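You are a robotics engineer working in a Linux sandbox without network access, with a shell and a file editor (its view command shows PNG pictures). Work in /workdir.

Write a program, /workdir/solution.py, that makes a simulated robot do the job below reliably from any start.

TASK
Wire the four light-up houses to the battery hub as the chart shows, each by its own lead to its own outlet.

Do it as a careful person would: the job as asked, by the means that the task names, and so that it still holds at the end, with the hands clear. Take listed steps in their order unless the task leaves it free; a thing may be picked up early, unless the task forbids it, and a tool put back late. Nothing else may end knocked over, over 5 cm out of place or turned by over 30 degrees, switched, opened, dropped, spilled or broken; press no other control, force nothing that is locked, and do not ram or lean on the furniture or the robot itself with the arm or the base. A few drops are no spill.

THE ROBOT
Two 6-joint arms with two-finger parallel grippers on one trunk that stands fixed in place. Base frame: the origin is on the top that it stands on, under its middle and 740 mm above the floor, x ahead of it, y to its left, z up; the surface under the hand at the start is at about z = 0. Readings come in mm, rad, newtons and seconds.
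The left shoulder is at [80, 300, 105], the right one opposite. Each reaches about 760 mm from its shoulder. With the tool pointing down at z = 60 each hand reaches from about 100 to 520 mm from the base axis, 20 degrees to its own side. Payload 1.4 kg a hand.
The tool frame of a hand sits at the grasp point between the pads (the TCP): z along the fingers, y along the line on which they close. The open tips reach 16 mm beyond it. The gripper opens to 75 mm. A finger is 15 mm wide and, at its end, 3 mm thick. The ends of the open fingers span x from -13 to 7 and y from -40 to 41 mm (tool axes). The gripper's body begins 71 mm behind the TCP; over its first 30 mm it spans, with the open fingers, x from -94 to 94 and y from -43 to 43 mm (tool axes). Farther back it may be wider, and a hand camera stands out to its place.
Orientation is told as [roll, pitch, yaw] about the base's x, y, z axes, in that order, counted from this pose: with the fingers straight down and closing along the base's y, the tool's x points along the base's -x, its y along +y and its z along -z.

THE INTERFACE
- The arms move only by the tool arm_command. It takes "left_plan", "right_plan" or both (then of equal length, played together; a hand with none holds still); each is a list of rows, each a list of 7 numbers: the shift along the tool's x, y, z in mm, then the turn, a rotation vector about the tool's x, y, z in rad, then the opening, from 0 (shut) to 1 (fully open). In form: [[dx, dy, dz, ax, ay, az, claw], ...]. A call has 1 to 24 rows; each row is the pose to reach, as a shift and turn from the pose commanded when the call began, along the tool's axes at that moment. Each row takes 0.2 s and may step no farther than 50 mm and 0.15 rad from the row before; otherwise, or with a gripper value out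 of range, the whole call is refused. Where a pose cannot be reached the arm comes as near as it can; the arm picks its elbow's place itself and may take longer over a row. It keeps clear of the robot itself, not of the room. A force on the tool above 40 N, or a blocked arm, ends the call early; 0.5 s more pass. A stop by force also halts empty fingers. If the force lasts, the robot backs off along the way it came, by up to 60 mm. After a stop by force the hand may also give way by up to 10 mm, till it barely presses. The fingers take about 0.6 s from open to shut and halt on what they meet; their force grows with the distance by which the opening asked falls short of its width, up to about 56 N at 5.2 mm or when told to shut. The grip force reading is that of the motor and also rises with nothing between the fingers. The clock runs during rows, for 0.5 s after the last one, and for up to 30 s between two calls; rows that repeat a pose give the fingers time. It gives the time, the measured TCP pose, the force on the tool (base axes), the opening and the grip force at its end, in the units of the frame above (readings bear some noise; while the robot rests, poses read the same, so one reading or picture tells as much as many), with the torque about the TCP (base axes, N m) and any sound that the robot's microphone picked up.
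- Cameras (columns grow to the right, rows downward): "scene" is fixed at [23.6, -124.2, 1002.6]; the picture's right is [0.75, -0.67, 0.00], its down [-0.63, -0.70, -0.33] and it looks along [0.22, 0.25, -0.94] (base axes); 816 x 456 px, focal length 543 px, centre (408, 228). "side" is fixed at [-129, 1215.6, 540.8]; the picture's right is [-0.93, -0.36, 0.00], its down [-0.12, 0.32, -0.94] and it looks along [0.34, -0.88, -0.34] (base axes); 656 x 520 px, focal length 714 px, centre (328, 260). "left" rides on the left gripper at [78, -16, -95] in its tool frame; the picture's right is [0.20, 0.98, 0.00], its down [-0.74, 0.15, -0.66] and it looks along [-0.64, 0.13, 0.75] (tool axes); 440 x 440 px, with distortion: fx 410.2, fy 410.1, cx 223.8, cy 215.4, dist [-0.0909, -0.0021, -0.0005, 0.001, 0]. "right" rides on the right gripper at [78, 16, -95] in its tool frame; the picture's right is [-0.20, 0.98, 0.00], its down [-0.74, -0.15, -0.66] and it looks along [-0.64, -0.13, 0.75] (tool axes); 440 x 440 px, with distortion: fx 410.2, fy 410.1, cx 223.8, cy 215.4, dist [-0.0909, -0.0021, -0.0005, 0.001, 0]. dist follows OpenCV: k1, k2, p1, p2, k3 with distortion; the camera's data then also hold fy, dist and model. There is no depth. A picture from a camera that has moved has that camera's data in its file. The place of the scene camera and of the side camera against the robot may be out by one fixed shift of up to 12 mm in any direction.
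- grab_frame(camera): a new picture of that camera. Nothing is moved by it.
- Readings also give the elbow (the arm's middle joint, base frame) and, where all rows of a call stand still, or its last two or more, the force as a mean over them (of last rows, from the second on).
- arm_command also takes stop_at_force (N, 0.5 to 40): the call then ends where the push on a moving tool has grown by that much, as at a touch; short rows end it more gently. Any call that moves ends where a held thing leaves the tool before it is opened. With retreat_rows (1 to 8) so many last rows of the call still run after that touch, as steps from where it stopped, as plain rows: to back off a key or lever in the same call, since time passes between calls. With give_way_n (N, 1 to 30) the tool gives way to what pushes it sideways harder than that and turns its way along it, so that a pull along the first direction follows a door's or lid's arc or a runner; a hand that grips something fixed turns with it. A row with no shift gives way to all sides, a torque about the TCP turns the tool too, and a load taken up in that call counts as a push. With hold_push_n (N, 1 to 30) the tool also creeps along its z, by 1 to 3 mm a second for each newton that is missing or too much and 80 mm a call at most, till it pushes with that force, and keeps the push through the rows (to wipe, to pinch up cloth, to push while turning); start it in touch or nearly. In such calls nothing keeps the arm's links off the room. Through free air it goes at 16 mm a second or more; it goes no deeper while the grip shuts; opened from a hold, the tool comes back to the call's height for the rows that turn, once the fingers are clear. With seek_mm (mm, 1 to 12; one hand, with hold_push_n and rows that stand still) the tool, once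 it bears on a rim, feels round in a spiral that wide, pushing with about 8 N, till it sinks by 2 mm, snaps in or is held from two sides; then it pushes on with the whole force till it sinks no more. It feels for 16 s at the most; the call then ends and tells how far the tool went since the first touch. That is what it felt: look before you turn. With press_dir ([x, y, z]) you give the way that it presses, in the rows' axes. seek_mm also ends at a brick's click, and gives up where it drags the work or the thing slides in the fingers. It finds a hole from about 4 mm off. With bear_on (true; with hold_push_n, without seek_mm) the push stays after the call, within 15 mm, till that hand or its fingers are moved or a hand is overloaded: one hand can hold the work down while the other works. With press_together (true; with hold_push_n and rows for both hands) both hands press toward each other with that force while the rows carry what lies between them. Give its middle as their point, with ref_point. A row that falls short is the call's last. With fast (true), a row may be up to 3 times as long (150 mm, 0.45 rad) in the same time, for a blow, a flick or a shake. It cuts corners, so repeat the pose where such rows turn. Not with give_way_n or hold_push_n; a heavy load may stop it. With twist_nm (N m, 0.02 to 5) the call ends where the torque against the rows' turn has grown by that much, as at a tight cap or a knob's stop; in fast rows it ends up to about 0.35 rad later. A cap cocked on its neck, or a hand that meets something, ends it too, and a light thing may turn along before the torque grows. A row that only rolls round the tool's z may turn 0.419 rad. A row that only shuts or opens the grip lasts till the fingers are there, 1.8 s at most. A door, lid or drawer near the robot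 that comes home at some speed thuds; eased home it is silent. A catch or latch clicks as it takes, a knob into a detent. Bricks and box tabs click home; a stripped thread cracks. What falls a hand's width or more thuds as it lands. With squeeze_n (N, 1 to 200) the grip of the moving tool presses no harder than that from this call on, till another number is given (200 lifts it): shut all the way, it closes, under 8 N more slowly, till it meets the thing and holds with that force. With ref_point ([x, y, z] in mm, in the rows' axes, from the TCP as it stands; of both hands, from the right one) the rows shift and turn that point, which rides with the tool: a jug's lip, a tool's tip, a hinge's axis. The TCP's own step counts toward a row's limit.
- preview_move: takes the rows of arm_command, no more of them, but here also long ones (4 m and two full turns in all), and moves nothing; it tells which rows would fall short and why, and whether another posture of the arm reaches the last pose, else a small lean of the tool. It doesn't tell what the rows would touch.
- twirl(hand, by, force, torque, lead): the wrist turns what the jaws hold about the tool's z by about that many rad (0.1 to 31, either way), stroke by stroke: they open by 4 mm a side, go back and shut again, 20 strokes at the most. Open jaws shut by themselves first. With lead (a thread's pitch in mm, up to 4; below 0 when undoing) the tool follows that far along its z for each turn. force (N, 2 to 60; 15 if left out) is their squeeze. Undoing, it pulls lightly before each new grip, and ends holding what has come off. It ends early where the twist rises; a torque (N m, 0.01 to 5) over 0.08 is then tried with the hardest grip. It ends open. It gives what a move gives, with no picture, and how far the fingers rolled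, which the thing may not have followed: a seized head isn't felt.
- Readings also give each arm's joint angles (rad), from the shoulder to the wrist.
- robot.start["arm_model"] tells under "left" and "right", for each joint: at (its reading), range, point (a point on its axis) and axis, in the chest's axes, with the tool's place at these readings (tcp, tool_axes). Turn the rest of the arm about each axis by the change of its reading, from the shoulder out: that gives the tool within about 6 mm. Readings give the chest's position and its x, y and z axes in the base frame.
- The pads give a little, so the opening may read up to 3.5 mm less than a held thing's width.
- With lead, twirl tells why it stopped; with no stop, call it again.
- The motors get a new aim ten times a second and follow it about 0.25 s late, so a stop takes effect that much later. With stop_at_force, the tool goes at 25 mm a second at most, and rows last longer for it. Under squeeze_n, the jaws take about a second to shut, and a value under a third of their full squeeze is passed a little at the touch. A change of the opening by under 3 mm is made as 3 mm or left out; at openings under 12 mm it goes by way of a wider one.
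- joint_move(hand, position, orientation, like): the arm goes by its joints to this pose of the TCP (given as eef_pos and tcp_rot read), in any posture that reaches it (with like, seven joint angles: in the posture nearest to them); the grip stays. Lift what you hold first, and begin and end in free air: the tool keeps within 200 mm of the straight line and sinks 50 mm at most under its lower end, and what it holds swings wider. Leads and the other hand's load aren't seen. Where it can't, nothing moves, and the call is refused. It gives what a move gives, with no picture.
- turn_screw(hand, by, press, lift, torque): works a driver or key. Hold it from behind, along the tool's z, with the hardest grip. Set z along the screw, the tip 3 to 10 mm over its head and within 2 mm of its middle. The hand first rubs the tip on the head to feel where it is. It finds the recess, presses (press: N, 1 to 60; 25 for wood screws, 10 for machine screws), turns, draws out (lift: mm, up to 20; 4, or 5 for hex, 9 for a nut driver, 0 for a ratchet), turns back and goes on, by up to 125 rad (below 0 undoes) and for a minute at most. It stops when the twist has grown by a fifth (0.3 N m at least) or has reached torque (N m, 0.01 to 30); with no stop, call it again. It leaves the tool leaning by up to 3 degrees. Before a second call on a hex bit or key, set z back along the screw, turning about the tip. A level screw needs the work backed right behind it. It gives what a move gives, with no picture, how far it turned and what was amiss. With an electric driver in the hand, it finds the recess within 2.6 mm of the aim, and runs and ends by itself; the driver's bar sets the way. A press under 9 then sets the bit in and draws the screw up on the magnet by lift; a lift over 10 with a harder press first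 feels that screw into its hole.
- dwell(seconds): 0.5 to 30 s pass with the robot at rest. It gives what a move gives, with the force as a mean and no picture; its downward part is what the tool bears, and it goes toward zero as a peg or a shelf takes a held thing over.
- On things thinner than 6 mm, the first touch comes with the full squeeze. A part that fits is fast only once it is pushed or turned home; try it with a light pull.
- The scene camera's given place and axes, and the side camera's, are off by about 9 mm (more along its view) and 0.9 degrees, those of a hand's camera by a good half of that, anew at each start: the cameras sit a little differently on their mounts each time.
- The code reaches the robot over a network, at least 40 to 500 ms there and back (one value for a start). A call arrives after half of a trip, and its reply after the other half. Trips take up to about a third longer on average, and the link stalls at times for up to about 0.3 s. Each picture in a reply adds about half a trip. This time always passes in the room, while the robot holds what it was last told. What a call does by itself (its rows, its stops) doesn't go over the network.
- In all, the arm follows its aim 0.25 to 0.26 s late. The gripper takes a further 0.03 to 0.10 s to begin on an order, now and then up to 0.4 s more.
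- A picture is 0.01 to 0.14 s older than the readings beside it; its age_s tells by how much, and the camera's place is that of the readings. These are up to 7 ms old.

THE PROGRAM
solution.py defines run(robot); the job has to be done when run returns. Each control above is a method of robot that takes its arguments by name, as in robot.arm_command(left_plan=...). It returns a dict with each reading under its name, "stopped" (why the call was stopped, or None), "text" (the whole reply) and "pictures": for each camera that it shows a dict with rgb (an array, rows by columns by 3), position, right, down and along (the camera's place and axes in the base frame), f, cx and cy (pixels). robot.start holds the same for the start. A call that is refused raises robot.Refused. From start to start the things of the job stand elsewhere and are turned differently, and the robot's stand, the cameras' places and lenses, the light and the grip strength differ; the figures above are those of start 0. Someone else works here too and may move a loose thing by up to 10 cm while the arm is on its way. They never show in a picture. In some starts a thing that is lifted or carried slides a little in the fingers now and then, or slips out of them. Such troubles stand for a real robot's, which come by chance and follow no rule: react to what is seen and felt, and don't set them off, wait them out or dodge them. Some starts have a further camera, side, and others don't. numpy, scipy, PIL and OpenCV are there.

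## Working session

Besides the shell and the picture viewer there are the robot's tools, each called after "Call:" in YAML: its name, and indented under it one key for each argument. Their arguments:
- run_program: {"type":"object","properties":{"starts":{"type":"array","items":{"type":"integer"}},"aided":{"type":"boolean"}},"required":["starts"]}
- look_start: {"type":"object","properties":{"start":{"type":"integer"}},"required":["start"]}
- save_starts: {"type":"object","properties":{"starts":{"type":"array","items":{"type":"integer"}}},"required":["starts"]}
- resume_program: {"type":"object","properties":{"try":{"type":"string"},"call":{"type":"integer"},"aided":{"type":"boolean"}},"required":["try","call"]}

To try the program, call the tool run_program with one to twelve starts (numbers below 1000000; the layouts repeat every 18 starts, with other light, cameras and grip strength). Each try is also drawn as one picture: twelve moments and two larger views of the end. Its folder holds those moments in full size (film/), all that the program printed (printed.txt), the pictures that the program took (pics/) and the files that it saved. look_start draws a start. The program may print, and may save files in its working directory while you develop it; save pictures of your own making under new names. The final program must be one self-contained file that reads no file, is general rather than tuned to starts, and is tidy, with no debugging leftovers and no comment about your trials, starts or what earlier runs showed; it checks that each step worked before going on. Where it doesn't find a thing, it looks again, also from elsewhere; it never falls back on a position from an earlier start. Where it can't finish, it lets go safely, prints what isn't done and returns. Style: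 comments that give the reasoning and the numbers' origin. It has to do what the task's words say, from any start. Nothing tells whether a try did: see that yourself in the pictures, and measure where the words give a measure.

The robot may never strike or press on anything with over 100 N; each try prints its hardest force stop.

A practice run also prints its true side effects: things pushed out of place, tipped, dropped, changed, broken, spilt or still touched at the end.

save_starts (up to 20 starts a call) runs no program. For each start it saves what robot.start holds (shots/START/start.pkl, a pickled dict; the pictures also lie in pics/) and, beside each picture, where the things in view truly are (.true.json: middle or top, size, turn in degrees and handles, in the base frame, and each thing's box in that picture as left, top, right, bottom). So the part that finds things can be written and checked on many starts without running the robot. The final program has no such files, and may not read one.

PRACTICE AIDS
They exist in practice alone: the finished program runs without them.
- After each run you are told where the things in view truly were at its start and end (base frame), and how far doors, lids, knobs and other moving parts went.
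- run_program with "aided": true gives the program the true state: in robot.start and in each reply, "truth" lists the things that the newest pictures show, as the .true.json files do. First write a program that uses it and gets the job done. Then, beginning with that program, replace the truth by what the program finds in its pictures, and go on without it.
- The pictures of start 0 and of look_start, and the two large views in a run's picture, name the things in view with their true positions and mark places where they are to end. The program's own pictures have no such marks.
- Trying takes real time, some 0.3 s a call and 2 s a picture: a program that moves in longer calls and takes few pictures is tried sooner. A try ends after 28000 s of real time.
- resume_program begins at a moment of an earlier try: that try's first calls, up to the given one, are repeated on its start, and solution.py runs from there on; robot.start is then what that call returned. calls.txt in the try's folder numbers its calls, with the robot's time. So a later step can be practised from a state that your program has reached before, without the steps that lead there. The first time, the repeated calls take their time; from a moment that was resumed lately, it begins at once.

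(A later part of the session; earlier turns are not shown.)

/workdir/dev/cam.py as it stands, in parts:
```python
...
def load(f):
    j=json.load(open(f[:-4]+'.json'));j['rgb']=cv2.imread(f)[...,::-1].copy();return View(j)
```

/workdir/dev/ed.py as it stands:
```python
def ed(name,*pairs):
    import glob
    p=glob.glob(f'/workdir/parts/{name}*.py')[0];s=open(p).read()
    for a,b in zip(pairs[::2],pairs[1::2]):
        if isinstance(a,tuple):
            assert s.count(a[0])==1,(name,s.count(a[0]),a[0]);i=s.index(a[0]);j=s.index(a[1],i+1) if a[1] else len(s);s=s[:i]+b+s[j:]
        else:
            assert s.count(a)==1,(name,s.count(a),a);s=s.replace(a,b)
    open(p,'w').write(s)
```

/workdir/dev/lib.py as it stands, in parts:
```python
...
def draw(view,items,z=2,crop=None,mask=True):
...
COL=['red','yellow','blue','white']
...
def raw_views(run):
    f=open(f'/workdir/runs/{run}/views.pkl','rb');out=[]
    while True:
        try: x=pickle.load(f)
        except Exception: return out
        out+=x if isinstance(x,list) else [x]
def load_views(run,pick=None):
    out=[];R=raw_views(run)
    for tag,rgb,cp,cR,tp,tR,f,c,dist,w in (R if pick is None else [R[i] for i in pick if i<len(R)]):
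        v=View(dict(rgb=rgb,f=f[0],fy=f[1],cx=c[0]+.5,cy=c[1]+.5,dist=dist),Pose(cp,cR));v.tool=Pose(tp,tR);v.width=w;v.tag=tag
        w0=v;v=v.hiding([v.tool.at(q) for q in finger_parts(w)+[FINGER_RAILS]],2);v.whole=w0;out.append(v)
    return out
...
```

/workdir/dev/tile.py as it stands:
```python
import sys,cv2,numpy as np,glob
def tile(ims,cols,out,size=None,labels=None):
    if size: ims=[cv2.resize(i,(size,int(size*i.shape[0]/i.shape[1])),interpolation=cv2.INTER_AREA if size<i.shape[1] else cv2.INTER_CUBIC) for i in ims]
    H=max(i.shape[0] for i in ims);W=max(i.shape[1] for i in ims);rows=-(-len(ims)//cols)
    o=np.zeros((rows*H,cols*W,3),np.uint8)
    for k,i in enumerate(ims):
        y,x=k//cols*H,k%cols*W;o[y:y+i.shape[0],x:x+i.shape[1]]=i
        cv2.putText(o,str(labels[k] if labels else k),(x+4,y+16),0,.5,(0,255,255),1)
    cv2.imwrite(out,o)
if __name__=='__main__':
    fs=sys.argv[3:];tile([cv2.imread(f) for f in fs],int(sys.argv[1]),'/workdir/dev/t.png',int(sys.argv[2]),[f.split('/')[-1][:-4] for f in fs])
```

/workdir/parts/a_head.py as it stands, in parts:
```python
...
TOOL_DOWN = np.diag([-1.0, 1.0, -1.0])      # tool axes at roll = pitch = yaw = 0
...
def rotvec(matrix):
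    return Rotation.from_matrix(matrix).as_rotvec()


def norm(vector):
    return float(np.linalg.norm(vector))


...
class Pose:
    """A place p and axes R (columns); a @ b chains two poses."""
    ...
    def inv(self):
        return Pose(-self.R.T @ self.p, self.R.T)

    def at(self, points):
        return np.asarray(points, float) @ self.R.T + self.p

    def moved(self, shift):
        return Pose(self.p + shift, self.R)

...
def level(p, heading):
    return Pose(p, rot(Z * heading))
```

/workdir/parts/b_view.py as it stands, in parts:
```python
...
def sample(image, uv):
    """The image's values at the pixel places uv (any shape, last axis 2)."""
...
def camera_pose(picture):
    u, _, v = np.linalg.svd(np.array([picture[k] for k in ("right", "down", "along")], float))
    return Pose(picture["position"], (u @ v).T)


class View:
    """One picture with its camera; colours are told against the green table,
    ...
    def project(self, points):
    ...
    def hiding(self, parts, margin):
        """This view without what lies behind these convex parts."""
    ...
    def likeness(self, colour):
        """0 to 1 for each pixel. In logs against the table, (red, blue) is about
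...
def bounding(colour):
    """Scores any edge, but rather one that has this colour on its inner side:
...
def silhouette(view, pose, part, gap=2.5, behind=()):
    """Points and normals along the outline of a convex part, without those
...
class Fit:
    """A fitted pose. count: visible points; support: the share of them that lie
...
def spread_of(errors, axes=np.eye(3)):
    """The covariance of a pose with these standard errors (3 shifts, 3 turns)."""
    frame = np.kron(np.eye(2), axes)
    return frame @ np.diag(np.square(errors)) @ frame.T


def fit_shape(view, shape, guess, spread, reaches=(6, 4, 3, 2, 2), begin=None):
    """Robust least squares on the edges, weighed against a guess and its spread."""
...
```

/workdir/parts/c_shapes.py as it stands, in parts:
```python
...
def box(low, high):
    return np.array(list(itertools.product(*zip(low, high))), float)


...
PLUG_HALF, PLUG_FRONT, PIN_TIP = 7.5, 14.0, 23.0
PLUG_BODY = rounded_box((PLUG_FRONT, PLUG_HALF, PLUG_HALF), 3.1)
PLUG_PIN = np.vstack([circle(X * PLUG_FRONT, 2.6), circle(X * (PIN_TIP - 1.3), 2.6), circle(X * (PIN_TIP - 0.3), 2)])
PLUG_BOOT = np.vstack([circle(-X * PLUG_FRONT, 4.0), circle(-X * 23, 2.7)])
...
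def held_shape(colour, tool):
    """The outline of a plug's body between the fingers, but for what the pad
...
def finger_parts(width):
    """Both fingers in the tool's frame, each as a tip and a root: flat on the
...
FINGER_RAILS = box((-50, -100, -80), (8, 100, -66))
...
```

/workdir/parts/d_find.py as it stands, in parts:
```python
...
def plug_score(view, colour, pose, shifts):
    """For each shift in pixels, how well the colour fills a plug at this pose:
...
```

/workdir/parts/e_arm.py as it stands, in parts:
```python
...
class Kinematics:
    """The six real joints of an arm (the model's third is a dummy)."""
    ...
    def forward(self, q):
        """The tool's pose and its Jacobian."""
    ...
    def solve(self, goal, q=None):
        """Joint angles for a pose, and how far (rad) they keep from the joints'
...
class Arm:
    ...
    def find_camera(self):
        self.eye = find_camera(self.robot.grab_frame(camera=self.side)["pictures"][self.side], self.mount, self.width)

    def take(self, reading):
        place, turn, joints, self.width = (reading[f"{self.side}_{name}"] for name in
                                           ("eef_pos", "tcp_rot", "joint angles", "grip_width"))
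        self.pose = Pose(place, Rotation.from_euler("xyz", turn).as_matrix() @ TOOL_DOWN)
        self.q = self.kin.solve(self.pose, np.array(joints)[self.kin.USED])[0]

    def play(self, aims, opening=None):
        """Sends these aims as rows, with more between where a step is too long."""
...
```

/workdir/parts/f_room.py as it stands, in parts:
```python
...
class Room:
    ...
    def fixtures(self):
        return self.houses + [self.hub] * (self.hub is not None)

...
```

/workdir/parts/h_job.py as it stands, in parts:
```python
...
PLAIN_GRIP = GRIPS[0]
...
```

```bash
cd /workdir && awk '$1>=262 && $1<=346' runs/014_start3/log.txt | grep -v sight | cut -c1-150 | head -60
```

```text
  264 v63    travel left 1 legs to [292.  83. 139] miss [1.  2.7 3.6]
  264 v64   hunt white [320.   60.    7.5] True
  264 v64     note yellow [[259,-4,12], 63, np.float32(0.85), 78)]
  264 v64     note white [[304,64, 7], -80, np.float32(0.96), 79)]
  264 v64  CHOOSE white [304.  64.   7] -80 left tilt 0.5 turned False lean 0 open 34 outlet 3 1.5
  268 v64    travel left 1 legs to [300.  86.  62] miss [4.6  1.1 -0.8]
  268 v65     note yellow [[235,31,12], 61, np.float32(0.96), 74)]
  268 v65     note white [[312,64, 7], -80, np.float32(0.85), 72)]
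  271 v66     down 16 miss [1.8  -1.9 -15.6] [-1.6 -1.9  0.1]
  273 v67     down 0 miss [-1.4 -2.  -1.4] [-0.8 -1.4  0.1]
  275 v68     down 0 miss [-0.7 -3.3  1.8] [0.4  0.5 -0.1]
  277 v69     down 0 miss [1.  -3.3  1.4] [-1.5 -0.2 -0.6]
  279 v70      hold [-0.2 -0.   1.7] [-0.  -1.1 -0. ] w 14.0 known 0.61 best 0.74 117
  281 v71      hold [0.  -0.   1.9] [-0.3  0.9  0.4] w 14.0 known 0.56 best 0.63 115
  290 v71    travel left 3 legs to [303. -13.  68] miss [1.  -0.5  0.7]
  290 v72      hold [-0.6 -0.   1.9] [-0.  -1.2  0.2] w 14.1 known 0.63 best 0.71 114
  292 v73     tip [-46.5   3.3  24.1] [2.3 -4.  -1.1]
  295 v74     tip [-19.6  -0.1  -1. ] [0.1 -0.4 -0.2]
  297 v75      hold [-0.6 -0.   1.9] [-0.  -1.2  0.2] w 14.1 known 0.72 best 0.71 116
  297 v75     tip [-7.1  0.8 -1.6] [0.3  0.3 -0.1]
  299 v76      hold [-0.6 -0.   1.9] [-0.  -1.2  0.2] w 14.1 known 0.71 best 0.72 116
  299 v76     tip [-4.8  0.9 -0.3] [0.2 0.1 0.1]
  300 v77      hold [-0.6 -0.   1.9] [-0.  -1.2  0.2] w 14.1 known 0.71 best 0.7 115
  300 v77     tip [-4.5  0.6  0.1] [0.1 0.  0.1]
  305 v78     tip [0.  -3.9  1.1] [0.5  0.6 -0.9]
  307 v79     tip [-16.1  -2.7  -2.6] [-0.1  0.   0. ]
  309 v80     tip [-7.4 -2.  -1.1] [0.2 -0.   0.2]
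  311 v81      hold [-0.6 -0.   1.9] [-0.  -1.2  0.2] w 14.0 known 0.73 best 0.74 116
  311 v81     tip [-6.3 -0.7 -1.3] [0.3  0.1 -0.3]
  312 v82      hold [-0.6 -0.   1.9] [-0.  -1.2  0.2] w 14.0 known 0.72 best 0.72 116
  312 v82     tip [-4.4 -2.  -0.9] [-0.4  0.  -0.2]
  314 v83      hold [-0.6 -0.   1.9] [-0.  -1.2  0.2] w 14.0 known 0.72 best 0.72 115
  314 v83     tip [-5.9  0.1 -1.3] [-0.   0.4  0.2]
  316 v84      hold [-0.6 -0.   1.9] [-0.  -1.2  0.2] w 14.0 known 0.74 best 0.74 116
  316 v84     tip [-4.5  1.7 -0.6] [0.4 -0.1  0.3]
  317 v85      hold [-0.6 -0.   1.9] [-0.  -1.2  0.2] w 14.0 known 0.72 best 0.72 115
  317 v85     tip [-3.5  0.4 -0.4] [0.2 -0.4 -0. ]
  322 v86     tip [-0.  -3.8  1.6] [0.1  0.7 -1.2]
  324 v87     tip [-18.3  -1.4   1.5] [-0.2  0.1 -0.2]
  326 v88      hold [-0.6 -0.   1.9] [-0.  -1.2  0.2] w 14.0 known 0.73 best 0.73 115
  326 v88     tip [-6.4 -1.8  2.3] [-0.4 -0.4 -0. ]
  328 v89      hold [-0.6 -0.   1.9] [-0.  -1.2  0.2] w 14.0 known 0.75 best 0.75 116
  328 v89     tip [-5.8 -1.3  0.7] [-0.2 -0.2 -0.1]
  330 v90      hold [-0.6 -0.   1.9] [-0.  -1.2  0.2] w 14.0 known 0.71 best 0.71 115
  330 v90     tip [-4.8 -0.4  1.2] [-0.1  0.4 -0. ]
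  334 v91      hold [-0.6 -0.   1.9] [-0.  -1.2  0.2] w 14.0 known 0.66 best 0.68 112
  334 v91     tip [2.8 -0.   0.5] [0.9  0.4 -0.6]
  339 v91     pushed 30
  339 v92      hold [-0.6 -0.   1.9] [-0.  -1.2  0.2] w 14.0 known 0.68 best 0.7 118
  339 v92     tip [9.5 -0.1  0.4] [0.5 -0.3 -0.5]
  344 v93    inspect white outlet 3 [0.  -0.1  0.6] [-1.1 -0.1 -0.4] support 1.0 94 inside 1.0
```

```bash
cd /workdir && cat > dev/t5.py <<'E'
exec(open('/workdir/dev/lib.py').read())
ims=[];tags=[]
for run,ids in (('014_start3',(70,71,77,91)),):
    for v in load_views(run,ids):
        g=v.tool@PLAIN_GRIP.held@Pose([-.6,0,1.9]);sh=held_shape('white',v.tool)
        f=fit_shape(v.whole,sh,g,spread_of([3,.15,3,.03,.08,.015],g.R),(6,4,3,2,2))
        ims.append(draw(v.whole,[(sh,f.pose)],4,25));tags.append(f"{v.tag} {f.support:.2f}")
R=raw_views('014_start12')
ids=[i for i,r in enumerate(R) if 13<r[-1]<15]
for v in load_views('014_start12',ids[::14][:8]):
    g=v.tool@PLAIN_GRIP.held
    col=max(COL,key=lambda c:sample(v.likeness(c),v.project(g.at(box((-13,-4,7),(-8,4,7.5))))).mean())
    sh=held_shape(col,v.tool);f=fit_shape(v.whole,sh,g,spread_of([3,.15,3,.03,.08,.015],g.R),(6,4,3,2,2))
    ims.append(draw(v.whole,[(sh,f.pose)],4,25));tags.append(f"{v.tag} {f.support:.2f}")
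tile(ims,4,'dev/t.png',400,tags)
E
python3 dev/t5.py
```

```text
(no output)
```

View /workdir/dev/t.png

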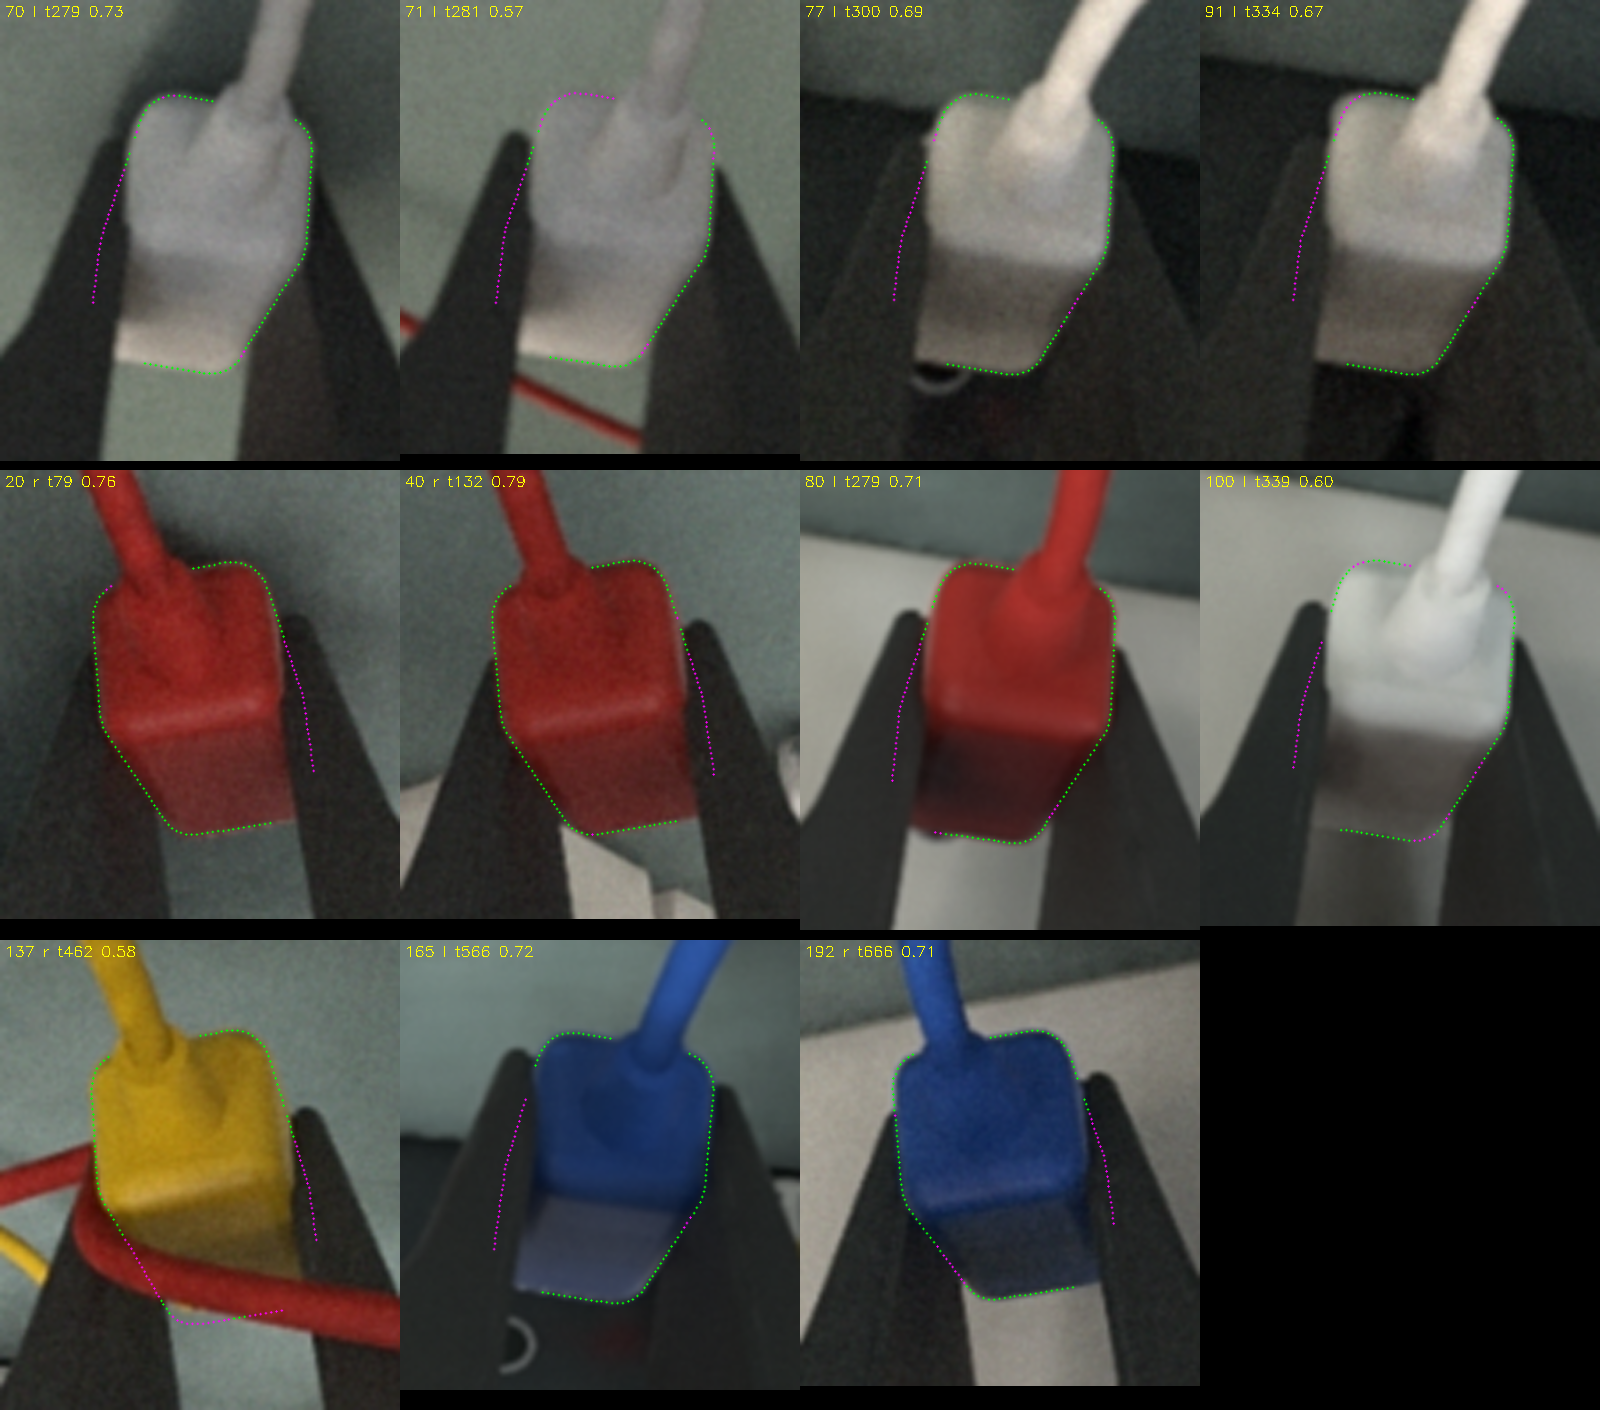

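```bash
cd /workdir && mkdir -p old && cp -r parts old/parts_014 && cat > /tmp/e1.py <<'E'
import sys;sys.path.insert(0,'/workdir/dev')
from ed import ed
ed('c',
("def plug_shape(colour):","def seated_shape"),
'''def plug_shape(colour, edge=leaving):
    def shape(view, pose):
        boot, normal = silhouette(view, pose, PLUG_BOOT, 2, [PLUG_BODY])
        flank = boot[:, 0] > -22.5      # the cord goes on from the boot's end
        return [(*silhouette(view, pose, PLUG_BODY, 2.5, [PLUG_BOOT, PLUG_PIN]), edge(colour)),
                (boot[flank], normal[flank], edge(colour)),
                (*silhouette(view, pose, PLUG_PIN, 1.5, [PLUG_BODY]), contrast)]
    return shape


''',
("def held_shape(colour, tool):","def finger_parts"),
'''def held_shape(colour, tool):
    """The outline of a plug's body between the fingers, but for what the finger
    on the camera's side hides."""
    def shape(view, pose):
        finger = min((tool.at(tip) for tip in finger_parts(14)[:2]), key=lambda tip: norm(tip[0] - view.pose.p))
        return [(*silhouette(view, pose, PLUG_BODY, 1.5, [PLUG_BOOT, pose.inv().at(finger)]), bounding(colour))]
    return shape


''')
ed('d',("def fit_plug(view, colour, guess):",None),
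'''def fit_plug(view, colour, guess):
    """A plug that lies on the table, or on a cord, about at this pose."""
    scale = view.scale(guess.p)
    reach = max(3, round(2.5 * scale))
    flat, doubt = level([*guess.p[:2], PLUG_HALF], guess.heading), spread_of([12, 12, 4, 0.05, 0.05, 0.2])
    fit = fit_shape(view, plug_shape(colour), flat, doubt, (reach, reach, 3, 2, 2), guess)
    if scale > 2:       # from close by, glossy faces show their true edges beyond the colour
        fit = fit_shape(view, plug_shape(colour, bounding), flat, doubt, (3, 2, 2), fit.pose)
    fit.rating = (fit.support + plug_score(view, colour, fit.pose, np.zeros((1, 2)))[0]) / 2
    return fit


def crossings(view, colour, pose, aside):
    """The places along a plug at which cords that lie across it pass this far to
    either side of it."""
    along = np.arange(-44, 25, 2.0)
    height = np.interp(along, [-44, -23, -16, -13, 13, 16, 24], [3, 6, 7, 9, 9, 7, 5])      # of such a cord

    def shown(colours, y):
        uv = view.project(pose.at(np.c_[along, np.full(len(along), y), height - abs(y) / 10]))
        return sum(sample(view.likeness(c), uv) for c in colours) * sample(view.free, uv) > 0.5

    # Its own cord only shows beside a plug; so do cords that lie farther off on the table.
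    over = shown([c for c in COLOURS if c != colour], 0) & (along < PLUG_FRONT)
    if over.any() or all(shown([colour], y).any() for y in (-11, 11)):
        return along[over | shown(COLOURS, aside) | shown(COLOURS, -aside)]
    return along[:0]
''',
"# ---------------------------------------------------------------- finding things\n",
'''# ---------------------------------------------------------------- finding things

COLOURS = ("red", "yellow", "blue", "white")

''')
ed('e',
"    def bearing(self, point):",
'''    def corrected(self, errors):
        """The arm as it truly is, if its joints read short by the first six errors
        and it stands shifted by the last three."""
        true = copy.copy(self)
        true.home, true.points, true.tool = self.home - errors[:6], self.points + errors[6:], self.tool.moved(errors[6:])
        return true

    def bearing(self, point):''',
("        self.kin = Kinematics(robot.start, side)","    def find_camera(self):"),
'''        self.told = self.kin = Kinematics(robot.start, side)        # as it reads, and as it truly is
        self.lag = self.LAG.copy()
        self.take(robot.start)
        self.aim = self.read            # the pose last commanded
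        self.opening = 75.0             # the opening last commanded
        self.mount = self.read.inv() @ camera_pose(robot.start["pictures"][side])
        self.eye = find_camera(robot.start["pictures"][side], self.mount, self.width)

    @property
    def pose(self):
        return self.kin.forward(self.q)[0]

''',
('''        self.pose = Pose(place, Rotation.from_euler''',"    def play("),
'''        self.read = Pose(place, Rotation.from_euler("xyz", turn).as_matrix() @ TOOL_DOWN)
        self.q = self.told.solve(self.read, np.array(joints)[self.told.USED])[0]

''',
"                self.aim = self.pose\n","                self.aim = self.read\n",
"self.play([self.kin.forward(q)[0] for q in aims + aims[-1:]], opening)","self.play([self.told.forward(q)[0] for q in aims + aims[-1:]], opening)",
"return self.kin.forward(q + load / self.STIFFNESS","return self.told.forward(q + load / self.STIFFNESS",
("        self.pose = camera_pose(picture) @ self.mount.inv()",None),
'''        self.read = camera_pose(picture) @ self.mount.inv()
        self.q = self.told.solve(self.read, self.q)[0]
        tool = self.pose
        whole = View(picture, tool @ self.eye)
        view = whole.hiding([tool.at(part) for part in finger_parts(self.width) + [FINGER_RAILS]], 2)
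        view.arm, view.q, view.tool, view.whole = self, self.q, tool, whole
        return view

    def place(self, view):
        """Moves one of its views to where it is now thought to have been taken."""
        view.tool = self.kin.forward(view.q)[0]
        view.pose = view.whole.pose = view.tool @ self.eye


class Calibration:
    """The joints read off by fixed angles and each arm by a fixed shift, which adds
    up to centimetres. Least squares finds these errors and the fixtures' places
    together: a fixture stands level, and in one place from wherever it is seen."""
    ARM_DOUBT = [0.02] * 3 + [0.06] * 3 + [9] * 3
    # What such errors leave unexplained in a sighting: the links' flex, the camera's mount.
    NOISE = spread_of([1.5] * 3 + [0.008] * 3)

    def __init__(self, arms):
        self.arms, self.fixtures, self.sightings = arms, [], []
        self.state = np.zeros(18)       # nine errors an arm, then x, y and heading of each fixture

    def learn(self, view, fixture, fit):
        if fixture not in self.fixtures:
            self.fixtures.append(fixture)
            self.state = np.r_[self.state, fit.pose.p[:2], fit.pose.heading]
        self.sightings.append((view.arm, view.q, fixture, view.tool.inv() @ fit.pose, np.linalg.inv(fit.spread + self.NOISE)))
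        prior = np.r_[np.tile(self.ARM_DOUBT, 2) ** -2.0, np.zeros(len(self.state) - 18)]
        self.apply()
        for _ in range(4):
            info, pull = np.diag(prior), -prior * self.state
            for arm, q, fixture, relative, weight in self.sightings:
                tool, jacobian = arm.kin.forward(q)
                seen = tool @ relative
                miss = np.r_[fixture.pose.p - seen.p, rotvec(fixture.pose.R @ seen.R.T)]
                a, f = 9 * self.arms.index(arm), 18 + 3 * self.fixtures.index(fixture)
                gain = np.zeros((6, len(self.state)))
                gain[:, a:a + 6] = jacobian
                gain[:3, a:a + 9] += np.c_[np.cross(jacobian[3:].T, seen.p - tool.p).T, np.eye(3)]
                gain[[0, 1, 5], [f, f + 1, f + 2]] = -1
                weighted = gain.T @ weight / (1 + miss @ weight @ miss / 20)       # wild sightings count little
                info, pull = info + weighted @ gain, pull + weighted @ miss
            self.state = self.state + np.linalg.solve(info, pull)
            self.apply()

    def apply(self):
        for arm, errors in zip(self.arms, self.state[:18].reshape(2, 9)):
            arm.kin = arm.told.corrected(errors)
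        for fixture, (x, y, heading) in zip(self.fixtures, self.state[18:].reshape(-1, 3)):
            fixture.pose = level([x, y, 0], heading)
''')
E
python3 /tmp/e1.py && cat > dev/t6.py <<'E'
exec(open('/workdir/dev/lib.py').read())
OUT=pickle.load(open('dev/t3.pkl','rb'))
class O: pass
for run,s in (('014_start3',3),('014_start12',12)):
    st=pickle.load(open(f'shots/{s}/start.pkl','rb'));arms=[O(),O()]
    for a,side in zip(arms,('left','right')): a.told=a.kin=Kinematics(st,side)
    C=Calibration(arms);F={};last=-9;n=0
    for o in OUT[run]:
        a=arms[o[1]=='r'];v=O();v.arm=a;v.tool=Pose(o[2],o[3]);v.q=a.told.solve(v.tool)[0]
        rel=v.tool.inv()@Pose(o[4],o[5]);seen=a.kin.forward(v.q)[0]@rel
        f=F.setdefault(o[6],O())
        if o[10]<20 or o[7]<100: continue
        if hasattr(f,'pose') and n<30: print(o[0],o[1],o[6],'pred miss',(seen.p-f.pose.p).round(1),np.degrees(rotvec(seen.R@f.pose.R.T)).round(1));n+=1
        v.tool=a.kin.forward(v.q)[0];C.learn(v,f,Fit(seen,spread=o[9]))
    print({k:(f.pose.p[:2].round(1),round(np.degrees(f.pose.heading),1)) for k,f in F.items() if hasattr(f,'pose')})
E
python3 dev/t6.py
```

```text
6 l 0 pred miss [-4.3 -1.3  0.6] [-1.2  0.4 -0.4]
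7 l 0 pred miss [-0.6 -0.3  1.1] [-0.6  0.3 -0.1]
11 r 0 pred miss [-27.1  -8.4   1.1] [-0.1  0.2 -0.9]
12 r 0 pred miss [-0.7  2.6  2.7] [-0.1 -0.3  0.1]
12 r 200 pred miss [-0.3 -1.1  2.7] [-0.7 -0.5 -1.4]
13 r 0 pred miss [-1.2  1.4 -0.7] [-0.1  0.5  0.5]
13 r 200 pred miss [-2.  -0.3  0.9] [-0.4  0.2 -0.3]
13 r 300 pred miss [-0.8 -1.2  0.8] [-0.7  0.2 -0.9]
28 r 0 pred miss [-1.6  1.1 -0.5] [-0.1  0.2  0.3]
28 r 200 pred miss [-1.9 -0.4  0.7] [-0.3  0.2 -0.1]
36 r 0 pred miss [-0.8  0.7  0.1] [ 0.2  0.  -0.1]
49 l 200 pred miss [ 3.5  0.1 -0.9] [ 0.4 -0.4  0.7]
50 l 0 pred miss [-1.4  0.2 -1. ] [ 0.1  0.8 -0.2]
63 l 300 pred miss [ 2.3  2.  -0.4] [ 0.5 -0.1  0.6]
63 l 400 pred miss [ 1.8 -0.2  0.5] [ 0.   0.  -0.6]
64 l 0 pred miss [ 0.6  1.3 -0.4] [ 0.2  0.5 -0.1]
97 l 300 pred miss [-0.1 -2.1 -0.6] [ 0.1 -0.6 -0.4]
97 l 400 pred miss [ 0.3 -3.5  0. ] [ 0.1 -0.2 -0.5]
99 l 0 pred miss [ 1.9  2.9 -0.6] [0.  0.7 0.3]
127 r 0 pred miss [ 0.9  2.2 -1.9] [1.  0.4 0.4]
130 r 0 pred miss [1.6 0.7 1. ] [0.6 0.2 0. ]
131 l 200 pred miss [ 1.7  1.4 -1.8] [0.2 0.1 0.6]
137 r -210 pred miss [ 1.9  0.5 -3. ] [0.5 0.1 0.5]
151 r -210 pred miss [ 1.4 -1.2  0.3] [-0.2 -0.3 -0.4]
152 r 200 pred miss [ 1.7  0.5 -0.9] [ 0.1 -0.7  1. ]
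{300: (array([419.8, 303.5]), np.float64(-0.1)), 400: (array([420. , 403.8]), np.float64(-0.3)), 200: (array([420.6, 202.9]), np.float64(-0.1)), 0: (array([420.9,   2.8]), np.float64(-0.1)), -210: (array([ 420. , -208.5]), np.float64(0.1))}
6 l 0 pred miss [-7.7 -2.3  1.6] [-1.5  0.  -0.3]
7 l 0 pred miss [-2.1 -1.4  0.8] [-0.8  0.3 -0.1]
11 r 0 pred miss [ 2.4  4.5 -0.8] [ 0.   0.7 -0.3]
11 r 200 pred miss [-0.1 -2.3  1.5] [-0.1  0.1 -0.6]
11 r 300 pred miss [-0.4 -2.5  1.5] [-0.5  0.  -0.7]
11 r 400 pred miss [-0.9 -4.7  1.7] [-0.6 -0.3 -0.8]
12 r 0 pred miss [ 1.1 -0.4  0.1] [-0.2  0.1  0.2]
12 r 200 pred miss [ 0.2 -1.5  0.4] [-0.6 -0.1 -0.5]
13 r 200 pred miss [-3.3  2.9  0.8] [-0.   0.2  0.4]
13 r 300 pred miss [-3.7  2.3  1.4] [-0.4  0.2  0. ]
13 r 400 pred miss [-5.5 -1.   2.5] [-0.6  0.2 -0.3]
15 r 0 pred miss [2.2 2.5 1.8] [ 0.1 -0.5  0.5]
15 r 200 pred miss [1.  0.3 2.6] [ 0.  -0.3  0.1]
15 r 300 pred miss [1.2 0.1 2.8] [-0.4 -0.  -0. ]
15 r 400 pred miss [0.9 0.2 3. ] [0.  0.  0.3]
16 r 0 pred miss [ 0.9 -1.  -1.2] [-0.2 -0.2  0. ]
16 r 200 pred miss [ 1.7 -1.2 -0.5] [ 0.1 -0.  -0.3]
17 r 0 pred miss [-1.2  0.9 -0.9] [-0.1 -0.6  0.2]
17 r 200 pred miss [-0.6  1.2 -0.8] [-0.  -0.3 -0.7]
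18 r 0 pred miss [ 0.5 -0.9 -0.7] [-0.1 -0.3 -0.1]
18 r 200 pred miss [ 1.6 -1.  -0.1] [ 0.1 -0.1 -0.7]
19 r 0 pred miss [ 1.  -0.6  0.9] [-0.  -0.5  0.1]
19 r 200 pred miss [ 1.5 -0.9  1.6] [ 0.  -0.2 -0.4]
33 r 0 pred miss [-2.4  1.   0.2] [-0.2  0.4  0.1]
34 r 0 pred miss [-1.3  2.6 -0.5] [-0.1  0.3  0.3]
34 r 200 pred miss [-2.2  1.7 -0. ] [-0.2  0.1  0.3]
35 r 200 pred miss [ 1.7 -0.8  1.9] [ 0.  -0.  -0.3]
35 r 300 pred miss [ 2.7 -1.4  2.4] [-0.3  0.2 -0.6]
35 r 400 pred miss [ 3.3 -0.9  2.8] [-0.   0.2 -0.4]
36 r 300 pred miss [-1.6  0.9 -0.2] [-0.2  0.2 -0. ]
{200: (array([414.4, 197.4]), np.float64(-0.6)), 300: (array([414.1, 298.3]), np.float64(-0.7)), 400: (array([414.2, 399.2]), np.float64(-0.9)), 0: (array([412.9,  -2.5]), np.float64(-0.3)), -210: (array([ 412.4, -212.5]), np.float64(0.3))}
```

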